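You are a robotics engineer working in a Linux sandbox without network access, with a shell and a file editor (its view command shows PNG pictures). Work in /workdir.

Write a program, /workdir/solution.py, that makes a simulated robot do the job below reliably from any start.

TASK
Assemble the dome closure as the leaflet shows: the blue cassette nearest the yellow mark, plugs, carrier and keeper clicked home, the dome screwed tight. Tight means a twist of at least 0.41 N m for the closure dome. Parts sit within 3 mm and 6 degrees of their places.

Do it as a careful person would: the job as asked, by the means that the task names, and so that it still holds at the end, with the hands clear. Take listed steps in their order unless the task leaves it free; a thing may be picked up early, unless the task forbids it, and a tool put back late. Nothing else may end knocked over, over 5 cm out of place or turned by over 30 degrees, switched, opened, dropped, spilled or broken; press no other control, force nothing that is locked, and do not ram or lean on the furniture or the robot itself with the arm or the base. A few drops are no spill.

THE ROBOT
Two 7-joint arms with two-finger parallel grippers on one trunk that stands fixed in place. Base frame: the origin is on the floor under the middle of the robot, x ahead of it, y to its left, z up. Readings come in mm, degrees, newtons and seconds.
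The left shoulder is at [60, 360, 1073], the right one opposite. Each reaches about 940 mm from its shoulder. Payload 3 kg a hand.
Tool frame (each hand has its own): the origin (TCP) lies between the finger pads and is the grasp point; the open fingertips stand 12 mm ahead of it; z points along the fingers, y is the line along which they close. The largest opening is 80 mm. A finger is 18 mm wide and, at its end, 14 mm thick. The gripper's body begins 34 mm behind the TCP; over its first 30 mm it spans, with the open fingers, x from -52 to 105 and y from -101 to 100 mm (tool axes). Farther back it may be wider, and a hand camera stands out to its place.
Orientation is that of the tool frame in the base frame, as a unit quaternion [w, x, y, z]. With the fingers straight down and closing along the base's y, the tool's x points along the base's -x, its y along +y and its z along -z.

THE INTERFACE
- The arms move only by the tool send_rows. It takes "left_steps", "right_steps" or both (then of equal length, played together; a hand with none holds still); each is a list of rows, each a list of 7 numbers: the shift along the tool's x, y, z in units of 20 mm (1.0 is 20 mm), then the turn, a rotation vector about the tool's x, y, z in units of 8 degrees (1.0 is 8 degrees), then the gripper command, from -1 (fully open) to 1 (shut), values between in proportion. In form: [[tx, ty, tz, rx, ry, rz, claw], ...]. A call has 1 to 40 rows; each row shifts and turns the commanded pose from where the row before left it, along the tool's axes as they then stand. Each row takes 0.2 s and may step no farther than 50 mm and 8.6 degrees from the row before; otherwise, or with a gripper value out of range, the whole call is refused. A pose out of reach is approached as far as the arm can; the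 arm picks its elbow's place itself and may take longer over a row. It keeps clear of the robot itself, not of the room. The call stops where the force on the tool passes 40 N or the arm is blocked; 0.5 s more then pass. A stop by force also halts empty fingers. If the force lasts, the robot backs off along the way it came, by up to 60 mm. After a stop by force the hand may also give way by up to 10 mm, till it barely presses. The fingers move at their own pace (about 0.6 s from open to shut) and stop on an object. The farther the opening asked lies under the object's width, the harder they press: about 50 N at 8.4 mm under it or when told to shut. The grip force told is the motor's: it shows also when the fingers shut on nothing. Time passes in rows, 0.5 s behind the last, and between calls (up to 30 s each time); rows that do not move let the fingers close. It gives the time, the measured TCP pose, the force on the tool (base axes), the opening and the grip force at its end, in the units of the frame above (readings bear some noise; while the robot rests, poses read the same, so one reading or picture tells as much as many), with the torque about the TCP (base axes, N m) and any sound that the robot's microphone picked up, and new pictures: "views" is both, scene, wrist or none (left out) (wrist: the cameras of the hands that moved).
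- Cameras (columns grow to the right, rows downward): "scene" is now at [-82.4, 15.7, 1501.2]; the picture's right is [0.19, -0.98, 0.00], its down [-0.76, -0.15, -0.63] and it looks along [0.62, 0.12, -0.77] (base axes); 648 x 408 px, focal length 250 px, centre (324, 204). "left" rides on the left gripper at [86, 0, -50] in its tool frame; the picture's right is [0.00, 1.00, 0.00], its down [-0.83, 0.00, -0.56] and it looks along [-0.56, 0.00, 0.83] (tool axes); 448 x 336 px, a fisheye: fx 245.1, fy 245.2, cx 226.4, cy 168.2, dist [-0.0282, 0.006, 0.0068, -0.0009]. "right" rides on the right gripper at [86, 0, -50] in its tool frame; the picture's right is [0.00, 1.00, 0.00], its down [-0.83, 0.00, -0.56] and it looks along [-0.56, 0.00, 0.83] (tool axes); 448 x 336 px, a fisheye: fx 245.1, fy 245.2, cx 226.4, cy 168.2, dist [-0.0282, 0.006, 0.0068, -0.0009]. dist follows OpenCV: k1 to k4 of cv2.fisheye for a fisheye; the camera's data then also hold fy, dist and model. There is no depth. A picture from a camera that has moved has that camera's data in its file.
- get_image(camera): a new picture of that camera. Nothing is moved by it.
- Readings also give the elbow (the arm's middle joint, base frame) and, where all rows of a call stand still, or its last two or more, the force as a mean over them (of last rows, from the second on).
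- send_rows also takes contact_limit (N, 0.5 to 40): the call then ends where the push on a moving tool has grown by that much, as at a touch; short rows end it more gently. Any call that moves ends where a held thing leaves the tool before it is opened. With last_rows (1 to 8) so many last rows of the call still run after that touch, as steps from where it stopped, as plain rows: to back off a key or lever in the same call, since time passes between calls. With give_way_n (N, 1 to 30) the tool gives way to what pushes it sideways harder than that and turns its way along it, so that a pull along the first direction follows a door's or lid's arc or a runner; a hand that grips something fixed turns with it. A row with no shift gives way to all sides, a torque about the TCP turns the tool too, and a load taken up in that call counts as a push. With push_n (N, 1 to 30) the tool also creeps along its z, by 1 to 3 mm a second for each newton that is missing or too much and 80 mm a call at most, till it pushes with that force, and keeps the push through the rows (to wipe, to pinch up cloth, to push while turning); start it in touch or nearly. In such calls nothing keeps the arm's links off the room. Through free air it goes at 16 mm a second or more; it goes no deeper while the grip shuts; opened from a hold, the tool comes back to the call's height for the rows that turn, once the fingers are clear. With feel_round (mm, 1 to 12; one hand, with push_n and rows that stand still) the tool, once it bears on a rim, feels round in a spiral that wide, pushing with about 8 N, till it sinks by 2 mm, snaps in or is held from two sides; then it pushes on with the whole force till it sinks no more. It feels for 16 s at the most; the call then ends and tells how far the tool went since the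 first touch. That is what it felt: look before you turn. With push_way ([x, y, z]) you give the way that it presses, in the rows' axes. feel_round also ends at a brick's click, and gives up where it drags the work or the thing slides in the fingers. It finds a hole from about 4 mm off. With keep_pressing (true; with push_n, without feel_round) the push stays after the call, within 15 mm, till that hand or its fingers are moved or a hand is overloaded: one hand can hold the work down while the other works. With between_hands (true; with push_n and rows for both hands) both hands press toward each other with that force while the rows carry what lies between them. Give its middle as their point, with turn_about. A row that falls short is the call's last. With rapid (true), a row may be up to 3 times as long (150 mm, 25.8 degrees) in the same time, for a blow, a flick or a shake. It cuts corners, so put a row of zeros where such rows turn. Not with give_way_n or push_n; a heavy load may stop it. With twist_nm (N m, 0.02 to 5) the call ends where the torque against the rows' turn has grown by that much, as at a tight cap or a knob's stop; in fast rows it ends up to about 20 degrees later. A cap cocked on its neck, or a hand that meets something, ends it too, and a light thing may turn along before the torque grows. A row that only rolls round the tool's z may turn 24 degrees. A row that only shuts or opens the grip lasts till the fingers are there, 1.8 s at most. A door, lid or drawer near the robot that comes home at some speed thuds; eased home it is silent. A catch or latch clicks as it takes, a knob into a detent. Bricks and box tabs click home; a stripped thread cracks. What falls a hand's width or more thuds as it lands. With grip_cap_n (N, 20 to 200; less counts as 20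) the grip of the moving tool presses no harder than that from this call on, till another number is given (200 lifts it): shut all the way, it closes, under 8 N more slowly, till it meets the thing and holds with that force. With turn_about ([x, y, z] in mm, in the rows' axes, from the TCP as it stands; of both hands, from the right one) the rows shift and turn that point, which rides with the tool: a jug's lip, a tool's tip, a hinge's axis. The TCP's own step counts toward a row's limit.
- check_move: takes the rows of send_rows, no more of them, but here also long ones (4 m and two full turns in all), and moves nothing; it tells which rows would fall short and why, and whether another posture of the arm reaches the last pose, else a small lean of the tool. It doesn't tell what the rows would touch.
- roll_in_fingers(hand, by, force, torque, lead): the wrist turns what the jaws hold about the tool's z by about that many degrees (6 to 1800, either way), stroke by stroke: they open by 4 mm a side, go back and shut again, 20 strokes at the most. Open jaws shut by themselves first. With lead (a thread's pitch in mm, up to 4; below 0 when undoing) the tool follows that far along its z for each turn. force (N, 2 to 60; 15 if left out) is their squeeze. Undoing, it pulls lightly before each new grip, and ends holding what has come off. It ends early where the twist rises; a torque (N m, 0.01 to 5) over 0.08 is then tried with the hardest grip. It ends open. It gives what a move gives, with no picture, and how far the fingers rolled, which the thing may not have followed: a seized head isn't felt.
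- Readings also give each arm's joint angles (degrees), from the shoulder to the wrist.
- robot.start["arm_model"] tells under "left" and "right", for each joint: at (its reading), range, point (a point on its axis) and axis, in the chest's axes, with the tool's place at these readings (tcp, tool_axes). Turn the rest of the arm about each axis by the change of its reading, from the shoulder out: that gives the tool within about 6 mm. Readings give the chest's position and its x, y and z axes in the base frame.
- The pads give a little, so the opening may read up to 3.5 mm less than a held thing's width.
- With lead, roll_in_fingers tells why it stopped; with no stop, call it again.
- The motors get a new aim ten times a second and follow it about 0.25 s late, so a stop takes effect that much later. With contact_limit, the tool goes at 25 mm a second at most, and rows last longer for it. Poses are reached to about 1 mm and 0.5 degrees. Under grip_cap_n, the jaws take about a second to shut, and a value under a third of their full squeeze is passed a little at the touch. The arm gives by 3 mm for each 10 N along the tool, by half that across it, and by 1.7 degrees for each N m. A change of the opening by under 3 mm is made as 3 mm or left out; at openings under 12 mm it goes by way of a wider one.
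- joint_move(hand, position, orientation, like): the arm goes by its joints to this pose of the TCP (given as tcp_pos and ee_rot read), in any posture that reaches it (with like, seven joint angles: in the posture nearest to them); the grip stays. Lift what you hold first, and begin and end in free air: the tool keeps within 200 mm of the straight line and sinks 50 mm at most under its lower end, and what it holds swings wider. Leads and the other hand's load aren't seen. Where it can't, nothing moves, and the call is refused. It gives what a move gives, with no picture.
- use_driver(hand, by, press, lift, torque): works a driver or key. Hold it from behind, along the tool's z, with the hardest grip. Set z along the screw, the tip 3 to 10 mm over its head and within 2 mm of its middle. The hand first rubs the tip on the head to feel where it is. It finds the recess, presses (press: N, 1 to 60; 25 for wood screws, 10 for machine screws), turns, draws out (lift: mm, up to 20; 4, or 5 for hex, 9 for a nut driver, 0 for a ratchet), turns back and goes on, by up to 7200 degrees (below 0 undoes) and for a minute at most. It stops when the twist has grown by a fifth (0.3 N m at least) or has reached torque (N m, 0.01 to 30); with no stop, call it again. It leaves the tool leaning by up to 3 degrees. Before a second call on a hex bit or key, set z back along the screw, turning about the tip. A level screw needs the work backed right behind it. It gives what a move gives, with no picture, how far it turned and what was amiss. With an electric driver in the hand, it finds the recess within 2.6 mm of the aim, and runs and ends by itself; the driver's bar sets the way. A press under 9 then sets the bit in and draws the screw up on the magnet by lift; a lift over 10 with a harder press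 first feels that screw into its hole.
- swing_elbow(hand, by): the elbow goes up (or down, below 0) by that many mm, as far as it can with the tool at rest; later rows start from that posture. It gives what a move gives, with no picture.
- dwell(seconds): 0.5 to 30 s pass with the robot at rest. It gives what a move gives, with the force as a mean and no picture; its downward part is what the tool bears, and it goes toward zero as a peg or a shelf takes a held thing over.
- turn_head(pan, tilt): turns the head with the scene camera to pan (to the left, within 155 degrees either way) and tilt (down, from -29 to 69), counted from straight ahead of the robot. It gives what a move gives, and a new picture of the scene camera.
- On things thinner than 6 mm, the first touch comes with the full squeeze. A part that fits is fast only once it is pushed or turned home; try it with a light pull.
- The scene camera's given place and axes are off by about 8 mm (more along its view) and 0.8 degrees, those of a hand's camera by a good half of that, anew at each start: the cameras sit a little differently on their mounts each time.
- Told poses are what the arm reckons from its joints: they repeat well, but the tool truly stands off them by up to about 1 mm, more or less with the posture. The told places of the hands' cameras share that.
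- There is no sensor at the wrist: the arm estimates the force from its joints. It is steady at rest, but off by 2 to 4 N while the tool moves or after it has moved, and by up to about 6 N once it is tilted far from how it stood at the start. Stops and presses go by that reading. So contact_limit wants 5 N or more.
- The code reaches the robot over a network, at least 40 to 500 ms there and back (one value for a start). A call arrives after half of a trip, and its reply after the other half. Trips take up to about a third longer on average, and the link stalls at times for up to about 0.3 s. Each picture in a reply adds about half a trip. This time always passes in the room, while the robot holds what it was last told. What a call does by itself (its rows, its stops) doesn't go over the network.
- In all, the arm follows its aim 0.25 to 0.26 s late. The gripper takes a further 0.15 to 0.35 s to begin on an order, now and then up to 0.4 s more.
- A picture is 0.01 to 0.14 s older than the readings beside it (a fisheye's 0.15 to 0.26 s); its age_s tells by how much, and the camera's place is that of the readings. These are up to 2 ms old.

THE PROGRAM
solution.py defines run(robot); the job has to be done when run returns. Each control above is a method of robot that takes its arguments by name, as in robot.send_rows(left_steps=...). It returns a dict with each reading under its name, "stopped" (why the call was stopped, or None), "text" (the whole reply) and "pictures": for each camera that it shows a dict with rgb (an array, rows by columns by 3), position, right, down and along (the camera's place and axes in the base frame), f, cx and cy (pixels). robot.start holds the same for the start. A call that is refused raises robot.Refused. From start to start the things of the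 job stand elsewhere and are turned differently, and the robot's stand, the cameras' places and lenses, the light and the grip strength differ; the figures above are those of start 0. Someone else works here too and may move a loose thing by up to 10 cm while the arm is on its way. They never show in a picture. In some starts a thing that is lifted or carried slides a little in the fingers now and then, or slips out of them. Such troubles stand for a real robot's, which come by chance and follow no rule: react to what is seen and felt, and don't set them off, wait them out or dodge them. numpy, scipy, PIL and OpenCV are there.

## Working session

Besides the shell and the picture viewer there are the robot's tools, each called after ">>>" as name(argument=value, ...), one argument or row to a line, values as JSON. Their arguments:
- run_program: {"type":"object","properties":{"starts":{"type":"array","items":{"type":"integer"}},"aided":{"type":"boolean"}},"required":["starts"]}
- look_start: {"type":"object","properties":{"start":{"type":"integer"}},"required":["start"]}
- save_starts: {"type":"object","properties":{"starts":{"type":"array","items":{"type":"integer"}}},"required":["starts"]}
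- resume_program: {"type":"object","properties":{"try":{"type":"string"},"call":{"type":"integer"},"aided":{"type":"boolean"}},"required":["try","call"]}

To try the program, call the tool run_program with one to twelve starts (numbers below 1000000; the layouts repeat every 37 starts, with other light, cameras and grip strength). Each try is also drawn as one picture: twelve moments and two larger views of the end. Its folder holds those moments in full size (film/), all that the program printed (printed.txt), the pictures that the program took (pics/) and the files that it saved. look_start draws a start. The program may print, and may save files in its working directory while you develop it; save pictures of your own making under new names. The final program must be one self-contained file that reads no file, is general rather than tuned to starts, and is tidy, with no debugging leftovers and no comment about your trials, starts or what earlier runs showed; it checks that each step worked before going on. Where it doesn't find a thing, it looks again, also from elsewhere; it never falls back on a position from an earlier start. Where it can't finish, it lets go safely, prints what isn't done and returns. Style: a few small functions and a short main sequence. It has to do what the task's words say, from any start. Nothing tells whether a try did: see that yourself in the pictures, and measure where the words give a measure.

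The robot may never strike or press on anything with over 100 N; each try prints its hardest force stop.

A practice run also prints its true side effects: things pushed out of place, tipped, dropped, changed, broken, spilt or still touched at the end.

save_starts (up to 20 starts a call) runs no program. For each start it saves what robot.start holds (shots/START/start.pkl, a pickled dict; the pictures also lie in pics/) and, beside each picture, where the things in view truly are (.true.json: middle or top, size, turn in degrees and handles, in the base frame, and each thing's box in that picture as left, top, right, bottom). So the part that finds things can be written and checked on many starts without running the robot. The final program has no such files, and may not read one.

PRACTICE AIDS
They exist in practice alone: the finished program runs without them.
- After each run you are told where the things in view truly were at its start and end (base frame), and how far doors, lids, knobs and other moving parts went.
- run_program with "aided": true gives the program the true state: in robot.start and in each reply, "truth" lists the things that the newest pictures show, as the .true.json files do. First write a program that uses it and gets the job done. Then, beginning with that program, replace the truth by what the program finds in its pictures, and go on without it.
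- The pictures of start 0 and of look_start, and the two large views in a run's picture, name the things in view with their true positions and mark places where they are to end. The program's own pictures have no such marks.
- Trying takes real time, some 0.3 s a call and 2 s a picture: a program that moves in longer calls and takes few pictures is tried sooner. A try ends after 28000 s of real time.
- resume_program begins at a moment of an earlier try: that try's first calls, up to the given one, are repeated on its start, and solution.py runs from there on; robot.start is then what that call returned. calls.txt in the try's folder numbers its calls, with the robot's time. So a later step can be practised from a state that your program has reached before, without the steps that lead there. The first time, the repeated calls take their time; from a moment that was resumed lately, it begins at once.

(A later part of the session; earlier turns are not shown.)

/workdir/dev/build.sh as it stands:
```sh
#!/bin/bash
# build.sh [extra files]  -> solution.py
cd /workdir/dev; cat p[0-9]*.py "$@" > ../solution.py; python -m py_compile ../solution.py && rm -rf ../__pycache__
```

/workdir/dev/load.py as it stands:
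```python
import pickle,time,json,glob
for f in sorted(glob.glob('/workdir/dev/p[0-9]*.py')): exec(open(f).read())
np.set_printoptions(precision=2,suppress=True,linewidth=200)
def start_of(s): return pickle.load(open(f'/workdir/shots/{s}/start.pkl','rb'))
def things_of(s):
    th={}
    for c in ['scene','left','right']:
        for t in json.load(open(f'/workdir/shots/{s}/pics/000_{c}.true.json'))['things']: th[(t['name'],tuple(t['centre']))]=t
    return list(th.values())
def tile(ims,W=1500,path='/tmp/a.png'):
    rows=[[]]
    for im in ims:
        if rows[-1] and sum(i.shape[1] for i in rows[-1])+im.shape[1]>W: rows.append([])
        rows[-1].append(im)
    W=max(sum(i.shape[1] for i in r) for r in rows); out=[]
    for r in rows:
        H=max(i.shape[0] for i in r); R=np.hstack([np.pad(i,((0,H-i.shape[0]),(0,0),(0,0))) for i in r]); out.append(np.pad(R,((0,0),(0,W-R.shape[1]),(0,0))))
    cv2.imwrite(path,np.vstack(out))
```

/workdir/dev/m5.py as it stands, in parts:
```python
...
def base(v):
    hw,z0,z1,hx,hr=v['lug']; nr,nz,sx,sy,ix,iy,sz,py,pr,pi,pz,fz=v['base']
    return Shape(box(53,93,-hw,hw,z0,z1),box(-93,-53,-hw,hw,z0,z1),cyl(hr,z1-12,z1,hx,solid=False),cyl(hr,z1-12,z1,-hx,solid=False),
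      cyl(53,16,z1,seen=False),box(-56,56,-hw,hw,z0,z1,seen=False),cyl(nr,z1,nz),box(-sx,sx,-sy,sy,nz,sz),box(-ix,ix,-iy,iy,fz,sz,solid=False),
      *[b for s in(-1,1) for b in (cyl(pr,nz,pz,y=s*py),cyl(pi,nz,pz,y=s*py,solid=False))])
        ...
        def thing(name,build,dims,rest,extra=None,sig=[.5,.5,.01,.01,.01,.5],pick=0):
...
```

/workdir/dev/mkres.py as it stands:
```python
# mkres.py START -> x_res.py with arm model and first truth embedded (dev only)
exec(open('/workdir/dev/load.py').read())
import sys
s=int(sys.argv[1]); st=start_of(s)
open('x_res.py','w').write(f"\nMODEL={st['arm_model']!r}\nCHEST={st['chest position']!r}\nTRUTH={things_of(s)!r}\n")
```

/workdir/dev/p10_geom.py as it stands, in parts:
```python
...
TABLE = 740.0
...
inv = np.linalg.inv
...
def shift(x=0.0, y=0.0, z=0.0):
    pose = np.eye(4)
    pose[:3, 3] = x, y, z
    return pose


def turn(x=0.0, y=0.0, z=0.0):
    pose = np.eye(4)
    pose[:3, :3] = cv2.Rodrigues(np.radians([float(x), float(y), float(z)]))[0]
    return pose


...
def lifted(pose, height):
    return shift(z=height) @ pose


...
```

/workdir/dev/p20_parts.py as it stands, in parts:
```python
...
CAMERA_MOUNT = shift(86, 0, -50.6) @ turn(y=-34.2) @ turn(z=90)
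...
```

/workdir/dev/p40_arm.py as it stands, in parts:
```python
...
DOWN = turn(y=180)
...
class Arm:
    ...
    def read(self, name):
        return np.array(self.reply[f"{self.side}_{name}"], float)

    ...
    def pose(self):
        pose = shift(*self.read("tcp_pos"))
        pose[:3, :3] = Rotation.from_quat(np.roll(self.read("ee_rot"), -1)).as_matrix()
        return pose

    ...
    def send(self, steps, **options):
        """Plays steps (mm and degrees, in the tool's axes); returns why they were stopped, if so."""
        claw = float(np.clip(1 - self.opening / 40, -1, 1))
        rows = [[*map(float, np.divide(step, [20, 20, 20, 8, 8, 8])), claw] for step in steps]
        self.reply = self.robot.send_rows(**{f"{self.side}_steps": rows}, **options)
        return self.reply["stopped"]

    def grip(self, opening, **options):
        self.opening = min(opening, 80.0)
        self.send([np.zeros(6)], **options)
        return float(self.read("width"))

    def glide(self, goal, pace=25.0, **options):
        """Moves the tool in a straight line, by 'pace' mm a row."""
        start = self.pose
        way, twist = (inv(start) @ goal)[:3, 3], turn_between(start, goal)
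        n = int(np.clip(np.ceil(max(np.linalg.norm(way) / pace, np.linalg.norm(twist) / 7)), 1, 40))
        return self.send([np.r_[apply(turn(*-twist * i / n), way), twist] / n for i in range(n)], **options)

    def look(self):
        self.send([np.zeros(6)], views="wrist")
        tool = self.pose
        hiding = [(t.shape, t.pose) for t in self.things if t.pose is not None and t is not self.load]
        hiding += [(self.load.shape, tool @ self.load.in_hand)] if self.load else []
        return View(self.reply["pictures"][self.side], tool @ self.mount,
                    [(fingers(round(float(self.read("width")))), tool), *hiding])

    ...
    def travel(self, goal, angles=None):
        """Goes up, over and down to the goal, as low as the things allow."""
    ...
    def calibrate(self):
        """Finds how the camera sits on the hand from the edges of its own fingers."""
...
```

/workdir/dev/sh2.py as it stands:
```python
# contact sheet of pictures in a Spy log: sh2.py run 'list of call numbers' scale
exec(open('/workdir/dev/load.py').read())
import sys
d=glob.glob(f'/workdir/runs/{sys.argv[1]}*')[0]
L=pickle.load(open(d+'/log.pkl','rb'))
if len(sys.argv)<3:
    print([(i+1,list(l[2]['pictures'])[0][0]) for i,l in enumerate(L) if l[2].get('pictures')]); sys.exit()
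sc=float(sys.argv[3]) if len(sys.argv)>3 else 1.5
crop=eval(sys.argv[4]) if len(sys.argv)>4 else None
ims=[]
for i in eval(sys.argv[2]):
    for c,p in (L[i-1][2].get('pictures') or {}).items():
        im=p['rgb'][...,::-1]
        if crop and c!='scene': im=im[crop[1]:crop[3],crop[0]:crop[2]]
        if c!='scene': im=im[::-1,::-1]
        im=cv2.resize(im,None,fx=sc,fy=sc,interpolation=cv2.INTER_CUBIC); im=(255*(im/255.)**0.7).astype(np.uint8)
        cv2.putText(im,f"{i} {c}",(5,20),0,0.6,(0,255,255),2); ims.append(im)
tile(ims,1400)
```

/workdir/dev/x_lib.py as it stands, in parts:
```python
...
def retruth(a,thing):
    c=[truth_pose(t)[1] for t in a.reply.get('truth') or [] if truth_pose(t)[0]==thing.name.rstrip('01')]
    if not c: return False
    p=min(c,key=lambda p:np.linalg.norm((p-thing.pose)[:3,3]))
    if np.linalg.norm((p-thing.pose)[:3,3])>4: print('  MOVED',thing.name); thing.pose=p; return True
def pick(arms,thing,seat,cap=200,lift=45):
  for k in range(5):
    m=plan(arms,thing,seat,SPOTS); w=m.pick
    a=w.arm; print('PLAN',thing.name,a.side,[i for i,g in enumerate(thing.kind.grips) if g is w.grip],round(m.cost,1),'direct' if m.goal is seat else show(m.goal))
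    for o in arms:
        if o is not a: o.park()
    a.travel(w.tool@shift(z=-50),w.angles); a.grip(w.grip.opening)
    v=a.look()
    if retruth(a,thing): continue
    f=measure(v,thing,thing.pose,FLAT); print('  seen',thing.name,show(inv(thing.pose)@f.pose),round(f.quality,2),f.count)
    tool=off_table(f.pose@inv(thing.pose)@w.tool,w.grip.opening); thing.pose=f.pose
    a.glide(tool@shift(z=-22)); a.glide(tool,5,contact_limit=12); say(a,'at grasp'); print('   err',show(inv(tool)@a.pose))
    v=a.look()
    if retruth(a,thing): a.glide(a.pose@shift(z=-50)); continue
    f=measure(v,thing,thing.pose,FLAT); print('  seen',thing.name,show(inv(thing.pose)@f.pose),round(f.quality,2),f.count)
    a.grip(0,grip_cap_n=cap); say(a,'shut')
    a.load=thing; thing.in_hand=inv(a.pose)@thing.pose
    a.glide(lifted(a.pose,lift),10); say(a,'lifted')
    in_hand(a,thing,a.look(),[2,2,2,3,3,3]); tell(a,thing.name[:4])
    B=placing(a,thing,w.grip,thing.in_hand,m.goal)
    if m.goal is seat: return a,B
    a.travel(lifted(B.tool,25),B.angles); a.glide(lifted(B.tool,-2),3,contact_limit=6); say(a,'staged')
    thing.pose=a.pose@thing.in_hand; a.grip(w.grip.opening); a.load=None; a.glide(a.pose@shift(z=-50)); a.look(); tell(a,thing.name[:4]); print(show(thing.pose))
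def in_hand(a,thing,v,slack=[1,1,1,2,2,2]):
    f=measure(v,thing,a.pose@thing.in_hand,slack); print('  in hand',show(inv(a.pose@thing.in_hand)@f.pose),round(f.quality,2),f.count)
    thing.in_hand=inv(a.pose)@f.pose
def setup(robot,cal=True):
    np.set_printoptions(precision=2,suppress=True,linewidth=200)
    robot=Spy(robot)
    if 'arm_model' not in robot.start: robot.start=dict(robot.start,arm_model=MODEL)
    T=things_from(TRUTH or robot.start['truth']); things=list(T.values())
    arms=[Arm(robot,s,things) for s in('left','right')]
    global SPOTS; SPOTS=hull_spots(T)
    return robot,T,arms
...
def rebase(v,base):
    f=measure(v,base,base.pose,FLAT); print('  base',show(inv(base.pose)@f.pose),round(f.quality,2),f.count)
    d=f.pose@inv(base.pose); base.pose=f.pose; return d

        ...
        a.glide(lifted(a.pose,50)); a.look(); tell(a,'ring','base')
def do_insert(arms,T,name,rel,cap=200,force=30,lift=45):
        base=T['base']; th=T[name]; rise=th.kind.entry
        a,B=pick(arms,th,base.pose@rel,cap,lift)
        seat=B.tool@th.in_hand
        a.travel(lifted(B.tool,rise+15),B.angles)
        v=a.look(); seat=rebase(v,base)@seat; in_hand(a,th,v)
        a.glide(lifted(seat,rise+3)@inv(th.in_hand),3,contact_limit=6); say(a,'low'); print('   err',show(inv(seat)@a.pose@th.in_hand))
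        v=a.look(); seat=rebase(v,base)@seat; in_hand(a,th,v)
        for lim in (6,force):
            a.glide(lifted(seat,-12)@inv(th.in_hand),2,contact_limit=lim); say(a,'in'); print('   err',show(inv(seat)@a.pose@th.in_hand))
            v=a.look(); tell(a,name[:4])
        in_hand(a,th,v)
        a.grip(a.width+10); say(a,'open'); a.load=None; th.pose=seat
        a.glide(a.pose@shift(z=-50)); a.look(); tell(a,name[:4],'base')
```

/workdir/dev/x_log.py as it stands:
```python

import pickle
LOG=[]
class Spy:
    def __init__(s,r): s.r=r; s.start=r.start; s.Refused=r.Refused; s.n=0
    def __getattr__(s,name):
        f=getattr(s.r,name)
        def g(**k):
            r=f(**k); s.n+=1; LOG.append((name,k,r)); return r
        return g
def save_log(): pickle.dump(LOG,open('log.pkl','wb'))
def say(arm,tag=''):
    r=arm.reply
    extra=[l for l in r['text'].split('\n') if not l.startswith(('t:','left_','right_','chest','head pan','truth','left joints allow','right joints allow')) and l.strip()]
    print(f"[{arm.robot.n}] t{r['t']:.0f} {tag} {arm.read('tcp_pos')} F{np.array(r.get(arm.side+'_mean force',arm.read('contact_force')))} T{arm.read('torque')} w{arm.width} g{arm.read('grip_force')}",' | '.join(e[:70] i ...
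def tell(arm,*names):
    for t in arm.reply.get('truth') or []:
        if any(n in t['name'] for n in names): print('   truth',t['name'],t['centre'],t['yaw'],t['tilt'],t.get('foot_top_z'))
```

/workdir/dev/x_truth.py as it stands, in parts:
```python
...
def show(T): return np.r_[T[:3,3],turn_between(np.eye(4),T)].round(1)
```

```bash
cd /workdir/dev
python - <<'E'
s=open('x_lib.py').read()
a=s.index("        for lim in (6,force):"); b=s.index("        in_hand(a,th,v)\n        a.grip(a.width+10)")
s=s[:a]+'''        a.glide(lifted(seat,-6)@inv(th.in_hand),2,contact_limit=6); say(a,'in'); print('   err',show(inv(seat)@a.pose@th.in_hand))
        v=a.look(); tell(a,name[:4])
        for f in force:
            a.send([np.zeros(6)]*6,push_n=f,push_way=(-a.pose[2,:3]).tolist()); say(a,f'push{f}'); print('   err',show(inv(seat)@a.pose@th.in_hand))
        v=a.look(); tell(a,name[:4])
'''+s[b:]
s=s.replace("force=30","force=(10,15,20,25,30)").replace("a.grip(a.width+10)","a.grip(a.width+12)")
s=s.replace("    if not c: return False","    if not c or 'plug' in thing.name: return False")
open('x_lib.py','w').write(s)
E
cat > x2.py <<'E'

def run(robot):
    robot,T,arms=setup(robot)
    try:
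        a=arms[0]; base=T['base']
        T['ring'].pose=base.pose@shift(z=24); T['plug0'].pose=base.pose@shift(0,29,44.3)
        for a in arms:
            a.opening=a.width
        arms[0].travel(shift(450,100,950)@DOWN)
        for a in arms: print('cal',a.calibrate(),show(inv(CAMERA_MOUNT)@a.mount))
        do_insert(arms,T,'carrier',shift(0,0,44.3))
        do_insert(arms,T,'green',shift(0,9,53.8),force=(4,))
    finally: save_log()
E
./build.sh x_truth.py x_log.py x_lib.py x_res.py x2.py
```

```text
(no output)
```

>>> resume_program(
  try="012_start32",
  call=55,
  aided=true,
)

```text
start 32: the program ran to its end; ended at 180 s after 63 calls; force stops 0; side effects: none; picture: runs/014_start32/film.png
truly, at the start (base frame, mm): closure base middle [469.0, 46.0, 766.0], turned 14.0 degrees; blue splice cassette middle [563.0, 210.0, 788.0], turned -100.0 degrees; orange splice cassette middle [604.0, 203.0, 788.0], turned -100.0 degrees; green splice cassette middle [521.0, 217.0, 788.0], turned -100.0 degrees; sealing ring middle [459.0, -115.0, 744.0], turned -149.0 degrees; port plug middle [318.0, 23.0, 748.0], turned 6.0 degrees; port plug middle [354.0, -247.0, 748.0], turned 63.0 degrees; cassette carrier middle [347.0, 251.0, 755.0], turned -88.0 degrees; cassette keeper middle [321.0, -110.0, 747.0], turned 113.0 degrees; closure dome middle [643.0, -272.0, 787.0], turned -123.0 degrees; leaflet middle [779.0, 93.0, 873.0], turned -99.0 degrees; slotted stand middle [563.0, 210.0, 753.0], turned -100.0 degrees
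truly, at the end (base frame, mm): closure base middle [468.0, 45.0, 766.0], turned 16.0 degrees; blue splice cassette middle [563.0, 210.0, 788.0], turned -100.0 degrees; orange splice cassette middle [604.0, 203.0, 788.0], turned -100.0 degrees; green splice cassette middle [508.0, 97.0, 761.0], turned -109.0 degrees; sealing ring middle [468.0, 45.0, 768.0], turned 121.0 degrees; port plug middle [460.0, 73.0, 796.0], turned 98.0 degrees; port plug middle [354.0, -247.0, 748.0], turned 63.0 degrees; cassette carrier middle [340.0, 250.0, 755.0], turned -90.0 degrees; cassette keeper middle [321.0, -110.0, 747.0], turned 113.0 degrees; closure dome middle [643.0, -272.0, 787.0], turned -123.0 degrees; slotted stand middle [563.0, 210.0, 753.0], turned -100.0 degrees; leaflet middle [779.0, 93.0, 873.0], turned -99.0 degrees
 0.2 -23.    0.    0.    0.2]
[33] t134 push15 [465.2  42.8 798.9] F[-0.25 -1.8   2.07] T[-0.09  0.05  0.09] w0.0 g30.7 
   err [ -0.   -0.2 -42.3  -0.1  -0.1   0.2]
[34] t136 push20 [465.2  42.8 798.8] F[-5.95 -3.9  18.81] T[-0.09  0.17  0.06] w0.0 g30.7 
   err [ -0.1  -0.4 -42.4  -0.3  -0.    0.2]
[35] t138 push25 [465.2  42.8 798.8] F[-7.5  -4.72 24.68] T[-0.1   0.22  0.05] w0.0 g30.2 
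   err [ -0.   -0.5 -42.4  -0.4  -0.1   0.3]
[36] t139 push30 [468.   43.8 799.1] F[-1.82 -1.73 28.22] T[0.06 0.24 0.01] w0.0 g30.4 
   err [ -3.3  -0.9 -42.1  -0.5   0.3   0.2]
   truth cassette carrier [340.0, 250.0, 755.0] -90.0 90 [740.0, 770.0]
  in hand [-0.1  0.1  0.2 -0.1  0.4 -0.3] 0.05 30
[38] t142 open [468.4  44.2 799.4] F[ 1.39 -2.21  0.09] T[ 0.21 -0.06  0.04] w12.0 g0.1 
   truth closure base [468.0, 45.0, 766.0] 16.0 0 [740.0, 792.0]
   truth cassette carrier [340.0, 250.0, 755.0] -90.0 90 [740.0, 770.0]
PLAN green right [1] 0.5 direct
  seen green [-0.9 -0.1 -0.2 -0.1  0.  -0. ] 0.84 104
[47] t154 at grasp [514.8 219.2 822.7] F[-1.2  1.6  1. ] T[-0.2  -0.09  0.14] w63.9 g0.0 
   err [-0.5 -0.2  1.1  0.   0.3 -0.3]
  seen green [ 0.  -0.4  0.4  0.   0.   0. ] 0.67 86
[49] t157 shut [515.  219.3 823.1] F[-1.13  1.56  0.97] T[-0.19 -0.09  0.13] w48.2 g38.5 
[50] t158 lifted [514.6 218.9 867.8] F[-1.4 -2.4 -1.7] T[ 0.3  -0.22  0.11] w48.2 g39.0 
  in hand [-0.3 -1.   1.  -1.   0.1 -0.5] 0.78 128
   truth green splice cassette [521.0, 218.0, 833.0] -100.0 0 [793.0, 873.0]
  base [-0.8 -0.2 -0.   0.2 -0.   1.9] 0.7 382
  in hand [ 0.   0.   0.1 -0.1  0.  -0.2] 0.77 130
[55] t165 low [462.6  61.3 928.3] F[-0.3 -1.   1.7] T[0.08 0.   0.14] w48.2 g39.0 
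   err [ 1.  -0.6 60.5 -0.   0.  -0.1]
  base [-0.4 -0.1 -0.   0.  -0.  -0. ] 0.72 378
  in hand [ 0.   0.   0.   0.  -0.  -0.1] 0.79 130
[57] t174 in [463.2  59.5 860.9] F[ 0.  -0.9  0.5] T[ 0.07 -0.11 -0.08] w48.2 g38.8 
   err [ 0.5  1.2 -6.8  0.  -0.  -0.1]
   truth green splice cassette [465.0, 53.0, 826.0] -164.0 1 [786.0, 866.0]
[59] t176 push4 [463.4  59.8 858.9] F[-1.3  -1.3   2.96] T[ 0.07 -0.25 -0.08] w48.2 g39.5 
   err [ 0.   1.  -8.8  0.   0.1 -0.1]
   truth green splice cassette [465.0, 53.0, 824.0] -164.0 1 [784.0, 864.0]
  in hand [-0.1 -1.4  0.6 -1.9  0.3 -0.1] 0.73 56
[61] t178 open [463.1  59.1 857.8] F[-0.61 -0.55  1.72] T[ 0.04 -0.08  0.09] w60.2 g0.0 
   truth closure base [468.0, 45.0, 766.0] 16.0 0 [740.0, 792.0]
   truth green splice cassette [508.0, 97.0, 761.0] -109.0 90 [740.0, 781.0]
```

```bash
cd /workdir/dev && sed -n '/PLAN carr/,/push15/p' ../runs/014_start32/printed.txt | cut -c1-220; python sh2.py 014; python sh2.py 014 "[18,19,20,21,22,23,24,25]" 1.5
```

```text
PLAN carrier right [0] 0.5 direct
  seen carrier [ 0.6  0.   0.2  0.1 -0.6 -0.1] 0.63 342
[19] t112 at grasp [323.6 249.8 756.7] F[-1.1 -1.   1.5] T[0.1  0.06 0.22] w75.7 g0.0 
   err [-0.1  0.3 -0.3  0.   0.   0.2]
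  seen carrier [-0.   0.1  0.2 -0.   0.2 -0. ] 0.67 304
[21] t114 shut [323.  250.  756.8] F[-0.16 -2.36  1.15] T[ 0.23 -0.03  0.27] w58.0 g38.9 
[22] t116 lifted [323.3 249.7 799.2] F[ 1.4 -1.5 -0.3] T[0.23 0.14 0.15] w29.1 g0.1 stopped in row 5 (right hand): the held thing left the tool; the comma
  in hand [-1.3 -1.1  1.1 -0.6 -1.3  0.4] 0.28 243
   truth cassette carrier [340.0, 250.0, 755.0] -90.0 90 [740.0, 770.0]
  base [-0.3  0.  -0.1 -0.2 -0.1 -0.1] 0.71 435
  in hand [-0.9  0.8  0.1  0.6  0.7 -1.7] 0.22 241
[28] t126 low [467.   43.3 852. ] F[-0.1 -0.2 -0.4] T[ 0.13 -0.06  0.06] w0.0 g30.8 
   err [-0.7  0.5 11.   0.1  0.1 -0.3]
  base [ 0.   0.  -0.  -0.   0.1 -0.1] 0.78 316
  in hand [-1.4 -0.4 -0.3 -0.  -0.1  0.5] 0.22 242
[30] t130 in [465.5  43.  835.4] F[-0.3 -1.9 -0.2] T[ 0.26  0.12 -0.02] w0.0 g30.6 
   err [-0.5 -0.1 -5.8  0.   0.   0.2]
   truth cassette carrier [340.0, 250.0, 755.0] -90.0 90 [740.0, 770.0]
[32] t132 push10 [465.1  42.6 818.2] F[-1.26 -1.68  1.3 ] T[ 0.04  0.03 -0.01] w0.0 g30.5 
   err [  0.    0.2 -23.    0.    0.    0.2]
[33] t134 push15 [465.2  42.8 798.9] F[-0.25 -1.8   2.07] T[-0.09  0.05  0.09] w0.0 g30.7 
[(3, 'l'), (5, 'l'), (7, 'l'), (9, 'r'), (11, 'r'), (13, 'r'), (17, 'r'), (20, 'r'), (23, 'r'), (27, 'r'), (29, 'r'), (31, 'r'), (37, 'r'), (40, 'r'), (45, 'r'), (48, 'r'), (51, 'r'), (54, 'r'), (56, 'r'), (58, 'r'), (60, 'r'), (63, 'r')]
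```

View /tmp/a.png

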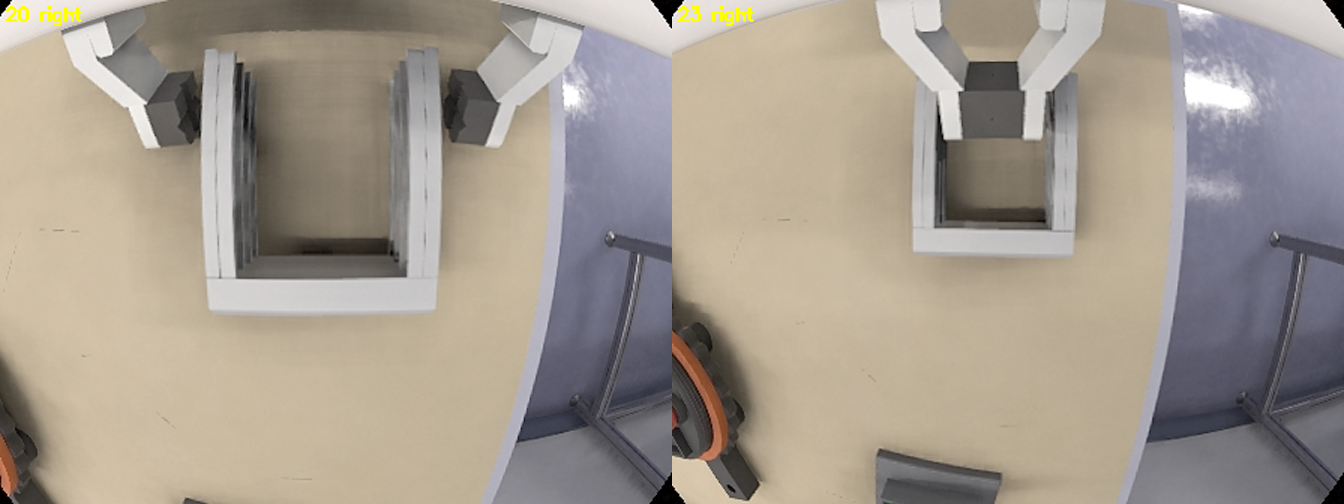

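```bash
cd /workdir/dev && python mkres.py 7 && python - <<'E'
s=open('x_lib.py').read()
s=s.replace("    in_hand(a,thing,a.look(),[2,2,2,3,3,3]); tell(a,thing.name[:4])\n","    v=a.look()\n    if a.width<2: a.load=None; retruth(a,thing); a.grip(30); continue\n    in_hand(a,thing,v,[2,2,2,3,3,3]); tell(a,thing.name[:4])\n")
s=s.replace("        for f in force:\n","        for f in force:\n            if a.reply.get('heard'): break\n")
open('x_lib.py','w').write(s)
E
cat > x2.py <<'E'

def run(robot):
    robot,T,arms=setup(robot)
    try:
        a=arms[0]; base=T['base']
        T['ring'].pose=base.pose@shift(z=24); T['plug0'].pose=base.pose@shift(0,29,44.3)
        for a in arms:
            a.opening=a.width
        arms[1].travel(shift(450,-50,950)@DOWN)
        for a in arms: print('cal',a.calibrate(),show(inv(CAMERA_MOUNT)@a.mount))
        do_insert(arms,T,'carrier',shift(0,0,44.3))
        do_insert(arms,T,'green',shift(0,9,53.8),force=(4,))
        do_insert(arms,T,'orange',shift(0,0,53.8),force=(4,))
        do_insert(arms,T,'blue',shift(0,-9,53.8),force=(4,))
        do_insert(arms,T,'keeper',shift(0,0,123))
    finally: save_log()
E
./build.sh x_truth.py x_log.py x_lib.py x_res.py x2.py
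```

```text
(no output)
```

>>> resume_program(
  try="012_start7",
  call=50,
  aided=true,
)

```text
start 7: the program ran to its end; ended at 284 s after 129 calls; force stops 0; side effects: none; picture: runs/015_start7/film.png
truly, at the start (base frame, mm): closure base middle [323.0, 148.0, 766.0], turned -128.0 degrees; blue splice cassette middle [523.0, 289.0, 788.0], turned -55.0 degrees; orange splice cassette middle [557.0, 313.0, 788.0], turned -55.0 degrees; green splice cassette middle [489.0, 265.0, 788.0], turned -55.0 degrees; sealing ring middle [667.0, -74.0, 744.0], turned 85.0 degrees; port plug middle [519.0, -77.0, 748.0], turned 133.0 degrees; port plug middle [578.0, 70.0, 748.0], turned 19.0 degrees; cassette carrier middle [481.0, 101.0, 755.0], turned -1.0 degrees; cassette keeper middle [662.0, 171.0, 747.0], turned -31.0 degrees; closure dome middle [748.0, 64.0, 787.0], turned 43.0 degrees; slotted stand middle [523.0, 289.0, 753.0], turned -55.0 degrees; leaflet middle [747.0, 360.0, 873.0], turned -52.0 degrees
truly, at the end (base frame, mm): closure base middle [324.0, 148.0, 766.0], turned -127.0 degrees; blue splice cassette middle [317.0, 154.0, 834.0], turned 53.0 degrees; orange splice cassette middle [324.0, 148.0, 834.0], turned -127.0 degrees; green splice cassette middle [331.0, 143.0, 834.0], turned 53.0 degrees; sealing ring middle [324.0, 148.0, 768.0], turned 67.0 degrees; port plug middle [348.0, 131.0, 796.0], turned -56.0 degrees; port plug middle [578.0, 70.0, 748.0], turned 19.0 degrees; cassette carrier middle [324.0, 148.0, 818.0], turned -127.0 degrees; cassette keeper middle [324.0, 148.0, 871.0], turned -127.0 degrees; closure dome middle [748.0, 64.0, 787.0], turned 43.0 degrees; slotted stand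 middle [523.0, 289.0, 753.0], turned -55.0 degrees; leaflet middle [747.0, 360.0, 873.0], turned -52.0 degrees
17.1  0.1  0.1 -0.1]
   truth blue splice cassette [317.0, 153.0, 850.0] 53.0 0 [810.0, 890.0]
[101] t241 push4 [322.3 149.4 884.8] F[-1.7  -0.51  3.62] T[-0.2  -0.1   0.02] w48.2 g47.0 
   err [-0.8  0.1 16.9 -0.   0.2 -0.1]
   truth blue splice cassette [317.0, 153.0, 850.0] 53.0 1 [810.0, 890.0]
  in hand [-0.3  1.3  0.4  1.9  0.4 -0.3] 0.64 43
[103] t244 open [322.3 149.3 885. ] F[-0.75  0.83 -0.79] T[-0.16 -0.12  0.04] w60.1 g0.0 
   truth closure base [324.0, 148.0, 766.0] -127.0 0 [740.0, 792.0]
   truth blue splice cassette [317.0, 153.0, 834.0] 53.0 0 [794.0, 874.0]
PLAN keeper right [2] 0.8 direct
  seen keeper [-0.1 -0.2 -0.2 -0.   0.   0.3] 0.66 114
[110] t254 at grasp [662.1 171.3 755.9] F[-1.6  1.2  0.8] T[-0.12 -0.31  0.04] w48.2 g0.0 
   err [-0.5 -0.5  0.6  0.1 -0.  -0.2]
  seen keeper [-0.4 -0.1 -0.1 -0.   0.  -0.7] 0.61 123
[112] t257 shut [662.3 171.4 756.1] F[-1.57  1.2   0.9 ] T[-0.07 -0.33  0.05] w30.4 g47.2 
[113] t259 lifted [662.4 170.6 801. ] F[-1.6  1.6  0.7] T[-0.25 -0.32  0.06] w30.4 g47.3 
  in hand [-0.8  0.5 -0.8 -0.1  2.6  0.2] 0.77 88
   truth cassette keeper [662.0, 171.0, 792.0] -31.0 0 [785.0, 799.0]
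  base [-0.7  1.6  0.  -0.  -0.  -0.5] 0.4 142
  in hand [ 0.6  0.3  0.5  0.  -0.1  0.5] 0.66 88
[119] t270 low [327.  147.6 894.1] F[-0.2  0.5  1.1] T[-0.07 -0.2   0.01] w30.4 g46.6 
   err [ 0.4  0.4 15.   0.  -0.2  0.1]
  base [ 2.7 -1.5  0.   0.  -0.   1.1] 0.41 149
  in hand [-0.2 -0.   0.3  0.1 -0.2 -0.1] 0.88 88
[121] t273 in [324.7 148.  882.5] F[-0.7 -0.9  4.4] T[ 0.25 -0.24 -0.05] w30.4 g47.5 stopped in row 9 (right hand): the force on the tool changed by as muc
   err [-1.6 -0.2  3.6  0.1 -0.  -0.4]
   truth cassette keeper [324.0, 148.0, 873.0] -127.0 2 [865.0, 882.0]
[123] t276 push10 [325.  147.8 881.7] F[-0.9  -0.78  8.96] T[ 0.35 -0.31  0.02] w30.4 g46.8 
   err [-1.6  0.2  2.8  0.2  0.2 -0.4]
[124] t278 push15 [325.1 148.1 881.5] F[-1.26 -1.5  14.2 ] T[ 0.39 -0.32 -0.01] w30.4 g47.4 
   err [-1.9  0.1  2.6  0.1  0.3 -0.4]
[125] t279 push20 [324.9 148.5 880.4] F[-2.18 -3.45 18.79] T[ 0.4  -0.41 -0.03] w30.4 g47.1 heard: snap
   err [-2.2 -0.3  1.5  0.1  0.4 -0.4]
   truth cassette keeper [325.0, 148.0, 871.0] -127.0 2 [864.0, 879.0]
  in hand [ 0.1 -0.   0.3  0.1  0.  -0.1] 0.86 87
[127] t282 open [324.9 148.5 880.4] F[-0.34 -0.46  1.61] T[ 0.23 -0.11 -0.1 ] w42.6 g0.1 
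   truth closure base [324.0, 148.0, 766.0] -127.0 0 [740.0, 792.0]
   truth cassette keeper [324.0, 148.0, 871.0] -127.0 0 [864.0, 878.0]
```

```bash
cd /workdir; cat runs/015_start7/printed.txt | cut -c1-200 | grep -v "seen\|at grasp\|shut"
```

```text
cal 0.7547147274017334 [-3.5 -2.2  2.4 -0.3  0.2  0. ]
cal 0.796377420425415 [ 2.7  2.3  8.1 -0.   0.1  0. ]
PLAN carrier right [0] 0.6 direct
   err [-0.6  0.2 -0.   0.4  0.2  0.1]
[21] t105 lifted [480.8  76.6 801.3] F[-1.  -0.6 -2.4] T[ 0.13 -0.14  0.06] w58.1 g46.7 
  in hand [ 0.4 -0.2  0.1 -0.2  0.   0.1] 0.65 304
   truth cassette carrier [481.0, 101.0, 800.0] -1.0 90 [785.0, 815.0]
  base [-0.8  0.8 -0.2  0.1  0.   0.4] 0.5 386
  in hand [ 0.1  0.2  0.   0.1 -0.1  0.3] 0.51 304
[27] t119 low [325.6 147.3 853. ] F[ 0.4 -1.1 -0.2] T[ 0.13  0.18 -0.02] w58.1 g46.7 
   err [-0.2  0.8 11.4  0.2  0.   0.1]
  base [-0.1  0.1 -0.   0.  -0.   0. ] 0.57 283
  in hand [-0.  0.  0.  0.  0. -0.] 0.51 294
[29] t121 in [324.9 147.4 848.2] F[-0.4 -0.8 -0.6] T[ 0.15  0.05 -0.03] w58.1 g47.3 stopped in row 5 (right hand): the force on the tool changed by as muc
   err [0.2 0.  6.7 0.1 0.1 0.2]
   truth cassette carrier [324.0, 148.0, 824.0] -128.0 0 [790.0, 858.0]
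[31] t124 push10 [325.1 147.6 847.5] F[-2.18 -2.93  8.78] T[ 0.01  0.12 -0.04] w58.1 g46.5 
   err [ 0.1  0.1  6.   0.1 -0.1  0.1]
[32] t126 push15 [325.2 147.6 847. ] F[-3.08 -3.87 13.61] T[-0.08  0.18 -0.01] w58.1 g46.9 
   err [ 0.1  0.   5.5  0.  -0.1  0.1]
[33] t128 push20 [325.4 147.7 845.7] F[-3.91 -4.88 18.89] T[-0.14  0.22  0.03] w58.1 g46.6 
   err [-0.2  0.1  4.2  0.  -0.1  0.2]
[34] t130 push25 [325.4 147.5 842.1] F[-4.53 -5.35 21.35] T[ 0.14  0.21 -0.03] w58.1 g47.2 heard: snap
   err [ 0.1  0.3  0.6  0.1 -0.2  0.3]
   truth cassette carrier [324.0, 148.0, 818.0] -128.0 0 [784.0, 852.0]
  in hand [-0.  -0.2  0.  -0.3  0.  -0.1] 0.44 242
[36] t132 open [325.5 147.2 842. ] F[ 0.15 -1.39 -0.34] T[0.18 0.04 0.02] w70.0 g0.1 
   truth closure base [324.0, 148.0, 766.0] -128.0 0 [740.0, 792.0]
   truth cassette carrier [324.0, 148.0, 818.0] -128.0 0 [784.0, 852.0]
PLAN green right [0] 0.5 direct
   err [ 0.6 -0.4  0.1  0.1 -0.1  0.3]
[46] t148 lifted [483.6 260.1 868.4] F[ 0.3  1.  -1.6] T[-0.04 -0.08  0.02] w48.2 g46.8 
  in hand [-0.   1.1  1.2  1.3  0.4 -0.2] 0.77 121
   truth green splice cassette [489.0, 264.0, 833.0] -55.0 1 [793.0, 873.0]
  base [-0.3 -0.4 -0.  -0.1 -0.  -0. ] 0.53 384
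  in hand [ 0.5 -1.9 -1.4 -1.9 -0.3  0.2] 0.61 122
[51] t157 low [336.1 138.7 930.2] F[ 0.3 -0.9 -1.1] T[ 0.24 -0.05  0.17] w47.9 g46.4 
   err [-0.4  0.4 60.9  0.  -0.1  0.2]
  base [-0.2  0.1 -0.  -0.1 -0.   0.1] 0.51 364
  in hand [ 0.  -0.  -0.1 -0.1 -0.  -0.2] 0.62 122
[53] t165 in [336.1 138.5 873. ] F[ 0.8  0.7 -0.6] T[-0.03 -0.11  0.05] w47.9 g45.9 stopped in row 31 (right hand): the force on the tool changed by as mu
   err [-1.1  0.6  3.7 -0.2  0.2 -0.2]
   truth green splice cassette [331.0, 143.0, 834.0] 52.0 0 [794.0, 874.0]
[55] t168 push4 [336.1 138.6 873. ] F[ 1.31 -0.27  3.34] T[-0.01 -0.07  0.17] w47.9 g46.7 
   err [-1.   0.6  3.7 -0.2  0.2 -0.2]
   truth green splice cassette [331.0, 143.0, 834.0] 52.0 0 [794.0, 874.0]
  in hand [-0.3 -1.   0.1 -0.9  0.3  0. ] 0.48 70
[57] t170 open [336.1 138.5 873. ] F[-0.07  0.71 -0.67] T[-0.01 -0.08  0.09] w60.1 g0.2 
   truth closure base [324.0, 148.0, 766.0] -127.0 0 [740.0, 792.0]
   truth green splice cassette [331.0, 143.0, 834.0] 52.0 0 [794.0, 874.0]
PLAN orange left [1] 1.6 direct
   err [ 0.2  0.1  0.8 -0.   0.1 -0.1]
[68] t187 lifted [561.8 316.2 868.1] F[ 0.4 -0.5 -1.7] T[-0.08 -0.02  0.06] w48.2 g47.2 
  in hand [-0.1  0.9  0.7  1.   0.1  0.1] 0.78 122
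   truth orange splice cassette [557.0, 313.0, 833.0] -55.0 0 [793.0, 873.0]
  base [ 0.7 -0.3 -0.1 -0.   0.   0.2] 0.55 315
  in hand [ 0.4 -0.6 -2.7 -1.3 -0.6 -1.1] 0.67 124
[74] t196 low [328.5 144.7 932. ] F[ 0.6 -0.7  0.7] T[-0.13 -0.02  0.12] w47.9 g46.2 
   err [-0.6  0.1 61.3 -0.2  0.3 -0. ]
  base [-0.   0.4 -0.1 -0.  -0.  -0.1] 0.59 315
  in hand [-0.2  0.1 -0.3 -0.3  0.2  0.5] 0.77 124
[76] t198 in [327.9 145.  929.7] F[ 0.3 -0.7  1.1] T[-0.05  0.18  0.09] w47.9 g46.2 stopped in row 3 (left hand): the force on the tool changed by as much
   err [-0.7 -1.1 58.8 -0.6  0.6  0.6]
   truth orange splice cassette [324.0, 149.0, 889.0] -126.0 1 [849.0, 929.0]
[78] t201 push4 [328.1 144.9 929.5] F[-0.52 -0.48  3.33] T[-0.07  0.2   0.1 ] w47.9 g46.4 
   err [-0.5 -1.1 58.6 -0.8  0.4  0.6]
   truth orange splice cassette [324.0, 148.0, 888.0] -126.0 1 [847.0, 928.0]
  in hand [-0.1 -0.3 -0.1 -0.3  0.1 -0. ] 0.75 122
[80] t203 open [328.7 144.9 927.7] F[-0.5  0.3 -0.1] T[-0.32 -0.02  0.05] w60.1 g0.1 
   truth closure base [324.0, 148.0, 766.0] -127.0 0 [740.0, 792.0]
   truth orange splice cassette [325.0, 148.0, 834.0] -127.0 0 [794.0, 874.0]
PLAN blue right [0] 0.8 direct
   err [ 0.6  0.2  0.4  0.1 -0.2 -0.1]
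[91] t221 lifted [517.5 284.9 868.3] F[ 0.  -0.7 -1.1] T[ 0.05 -0.16  0.01] w48.2 g46.8 
  in hand [ 0.2  1.1  0.8  1.  -0.4 -0. ] 0.79 121
   truth blue splice cassette [523.0, 289.0, 833.0] -55.0 0 [793.0, 873.0]
  base [-0.2 -0.3 -0.  -0.1 -0.   0.6] 0.59 288
  in hand [-0.1 -0.7  0.  -0.4  0.2 -0.1] 0.62 97
[97] t232 low [322.6 149.5 929.3] F[ 0.1 -0.4 -0.2] T[ 0.07 -0.08  0.12] w48.2 g46.4 
   err [-0.3  0.3 61.4  0.3  0.2  0.3]
  base [-0.2  0.3  0.  -0.  -0.   0. ] 0.58 284
  in hand [-0.  -0.1  0.1  0.1 -0.  -0. ] 0.56 87
[99] t239 in [322.2 149.1 885. ] F[-1.4  0.8 -0.1] T[-0.09 -0.12  0.01] w48.2 g47.1 stopped in row 25 (right hand): the force on the tool changed by as mu
   err [-1.   0.2 17.1  0.1  0.1 -0.1]
   truth blue splice cassette [317.0, 153.0, 850.0] 53.0 0 [810.0, 890.0]
[101] t241 push4 [322.3 149.4 884.8] F[-1.7  -0.51  3.62] T[-0.2  -0.1   0.02] w48.2 g47.0 
   err [-0.8  0.1 16.9 -0.   0.2 -0.1]
   truth blue splice cassette [317.0, 153.0, 850.0] 53.0 1 [810.0, 890.0]
  in hand [-0.3  1.3  0.4  1.9  0.4 -0.3] 0.64 43
[103] t244 open [322.3 149.3 885. ] F[-0.75  0.83 -0.79] T[-0.16 -0.12  0.04] w60.1 g0.0 
   truth closure base [324.0, 148.0, 766.0] -127.0 0 [740.0, 792.0]
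   truth blue splice cassette [317.0, 153.0, 834.0] 53.0 0 [794.0, 874.0]
PLAN keeper right [2] 0.8 direct
   err [-0.5 -0.5  0.6  0.1 -0.  -0.2]
[113] t259 lifted [662.4 170.6 801. ] F[-1.6  1.6  0.7] T[-0.25 -0.32  0.06] w30.4 g47.3 
  in hand [-0.8  0.5 -0.8 -0.1  2.6  0.2] 0.77 88
   truth cassette keeper [662.0, 171.0, 792.0] -31.0 0 [785.0, 799.0]
  base [-0.7  1.6  0.  -0.  -0.  -0.5] 0.4 142
  in hand [ 0.6  0.3  0.5  0.  -0.1  0.5] 0.66 88
[119] t270 low [327.  147.6 894.1] F[-0.2  0.5  1.1] T[-0.07 -0.2   0.01] w30.4 g46.6 
   err [ 0.4  0.4 15.   0.  -0.2  0.1]
  base [ 2.7 -1.5  0.   0.  -0.   1.1] 0.41 149
  in hand [-0.2 -0.   0.3  0.1 -0.2 -0.1] 0.88 88
[121] t273 in [324.7 148.  882.5] F[-0.7 -0.9  4.4] T[ 0.25 -0.24 -0.05] w30.4 g47.5 stopped in row 9 (right hand): the force on the tool changed by as muc
   err [-1.6 -0.2  3.6  0.1 -0.  -0.4]
   truth cassette keeper [324.0, 148.0, 873.0] -127.0 2 [865.0, 882.0]
[123] t276 push10 [325.  147.8 881.7] F[-0.9  -0.78  8.96] T[ 0.35 -0.31  0.02] w30.4 g46.8 
   err [-1.6  0.2  2.8  0.2  0.2 -0.4]
[124] t278 push15 [325.1 148.1 881.5] F[-1.26 -1.5  14.2 ] T[ 0.39 -0.32 -0.01] w30.4 g47.4 
   err [-1.9  0.1  2.6  0.1  0.3 -0.4]
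[125] t279 push20 [324.9 148.5 880.4] F[-2.18 -3.45 18.79] T[ 0.4  -0.41 -0.03] w30.4 g47.1 heard: snap
   err [-2.2 -0.3  1.5  0.1  0.4 -0.4]
   truth cassette keeper [325.0, 148.0, 871.0] -127.0 2 [864.0, 879.0]
  in hand [ 0.1 -0.   0.3  0.1  0.  -0.1] 0.86 87
[127] t282 open [324.9 148.5 880.4] F[-0.34 -0.46  1.61] T[ 0.23 -0.11 -0.1 ] w42.6 g0.1 
   truth closure base [324.0, 148.0, 766.0] -127.0 0 [740.0, 792.0]
   truth cassette keeper [324.0, 148.0, 871.0] -127.0 0 [864.0, 878.0]
```

```bash
cd /workdir/dev; tail -2 ../runs/015_start7/calls.txt
cat > x2.py <<'E'

def run(robot):
    robot,T,arms=setup(robot)
    try:
        a=arms[0]; base=T['base']; base.pose=shift(324,148,TABLE)@turn(z=-127.3)
        for n,r in dict(ring=shift(z=24),plug0=shift(0,29,44.3),carrier=shift(z=44.3),green=shift(0,9,54),orange=shift(0,0,54),blue=shift(0,-9,54),keeper=shift(z=124.3)).items(): T[n].pose=base.pose@r
        for a in arms:
            a.opening=a.width
        arms[1].travel(shift(450,-50,950)@DOWN)
        for a in arms: print('cal',a.calibrate(),show(inv(CAMERA_MOUNT)@a.mount))
        th=T['dome']
        a,B=pick(arms,th,base.pose@shift(z=40),200,20)
        seat=B.tool@th.in_hand
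        a.travel(lifted(B.tool,115),B.angles)
        v=a.look(); say(a,'over'); seat=rebase(v,base)@seat; in_hand(a,th,v,[2,2,2,4,4,4]); tell(a,'dome')
        a.glide(lifted(seat,110)@inv(th.in_hand),3); a.look(); tell(a,'dome')
        a.glide(lifted(seat,20)@inv(th.in_hand),5,contact_limit=6); say(a,'low'); print('   err',show(inv(seat)@a.pose@th.in_hand))
        v=a.look(); seat=rebase(v,base)@seat; in_hand(a,th,v); tell(a,'dome')
        a.glide(lifted(seat,-16)@inv(th.in_hand),2,contact_limit=6); say(a,'in'); print('   err',show(inv(seat)@a.pose@th.in_hand))
        v=a.look(); tell(a,'dome')
        a.grip(a.width+16); say(a,'open'); a.load=None; th.pose=seat
        a.glide(a.pose@shift(z=-50)); a.look(); tell(a,'dome','base')
    finally: save_log()
E
./build.sh x_truth.py x_log.py x_lib.py x_res.py x2.py
```

```text
178 282.8 s send_rows
179 283.6 s send_rows
```

>>> resume_program(
  try="015_start7",
  call=179,
  aided=true,
)

```text
start 7: the program crashed; ended at 324 s after 23 calls; force stops 0; side effects: dc frame on the floor; dc dome is still touched; picture: runs/016_start7/film.png
truly, at the start (base frame, mm): closure base middle [323.0, 148.0, 766.0], turned -128.0 degrees; blue splice cassette middle [523.0, 289.0, 788.0], turned -55.0 degrees; orange splice cassette middle [557.0, 313.0, 788.0], turned -55.0 degrees; green splice cassette middle [489.0, 265.0, 788.0], turned -55.0 degrees; sealing ring middle [667.0, -74.0, 744.0], turned 85.0 degrees; port plug middle [519.0, -77.0, 748.0], turned 133.0 degrees; port plug middle [578.0, 70.0, 748.0], turned 19.0 degrees; cassette carrier middle [481.0, 101.0, 755.0], turned -1.0 degrees; cassette keeper middle [662.0, 171.0, 747.0], turned -31.0 degrees; closure dome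 middle [748.0, 64.0, 787.0], turned 43.0 degrees; slotted stand middle [523.0, 289.0, 753.0], turned -55.0 degrees; leaflet middle [747.0, 360.0, 873.0], turned -52.0 degrees
truly, at the end (base frame, mm): closure base middle [324.0, 148.0, 766.0], turned -128.0 degrees; blue splice cassette middle [317.0, 154.0, 824.0], turned 53.0 degrees; orange splice cassette middle [324.0, 149.0, 824.0], turned -127.0 degrees; green splice cassette middle [489.0, 265.0, 788.0], turned -55.0 degrees; sealing ring middle [324.0, 149.0, 768.0], turned 66.0 degrees; port plug middle [578.0, 70.0, 748.0], turned 19.0 degrees; cassette carrier middle [229.0, 274.0, 34.0], turned -44.0 degrees; cassette keeper middle [323.0, 149.0, 861.0], turned -127.0 degrees; closure dome middle [747.0, 64.0, 807.0], turned 43.0 degrees; leaflet middle [747.0, 360.0, 873.0], turned -52.0 degrees; slotted stand middle [523.0, 289.0, 753.0], turned -55.0 degrees
cal 0.7430564761161804 [-3.4 -2.1  2.5 -0.2  0.2  0.1]
cal 0.7818706631660461 [ 2.6  2.3  8.2 -0.1  0.1  0. ]
PLAN dome right [3] 0.7 direct
  seen dome [-0.7  0.1  0.3  0.   0.4 -0. ] 0.72 85
[19] t320 at grasp [697.  118.7 786.8] F[ 0.5 -2.4  0.5] T[ 0.3  -0.09 -0.07] w61.4 g0.0 
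   err [-0.1  0.3  0.1  0.1 -0.2  0.1]
  seen dome [-0.  -0.3  0.2  0.1 -0.   0. ] 0.83 52
[21] t322 shut [697.  118.7 787. ] F[-0.25 -1.85  0.49] T[ 0.18 -0.26 -0.01] w46.9 g46.3 
[22] t323 lifted [696.9 118.7 807.9] F[ 0.3 -1.  -2. ] T[0.11 0.01 0.02] w46.9 g47.2 
  in hand [-0.2  0.5  0.1  0.2 -0.   0. ] 0.85 55
   truth closure dome [747.0, 64.0, 807.0] 43.0 90 [753.0, 861.0]
Traceback (most recent call last):
  File "solution.py", line 790, in run
    a.travel(lifted(B.tool,115),B.angles)
    ~~~~~~~~^^^^^^^^^^^^^^^^^^^^^^^^^^^^^
  File "solution.py", line 493, in travel
    raise Trouble("no free way")
<run_path>.Trouble: no free way
```

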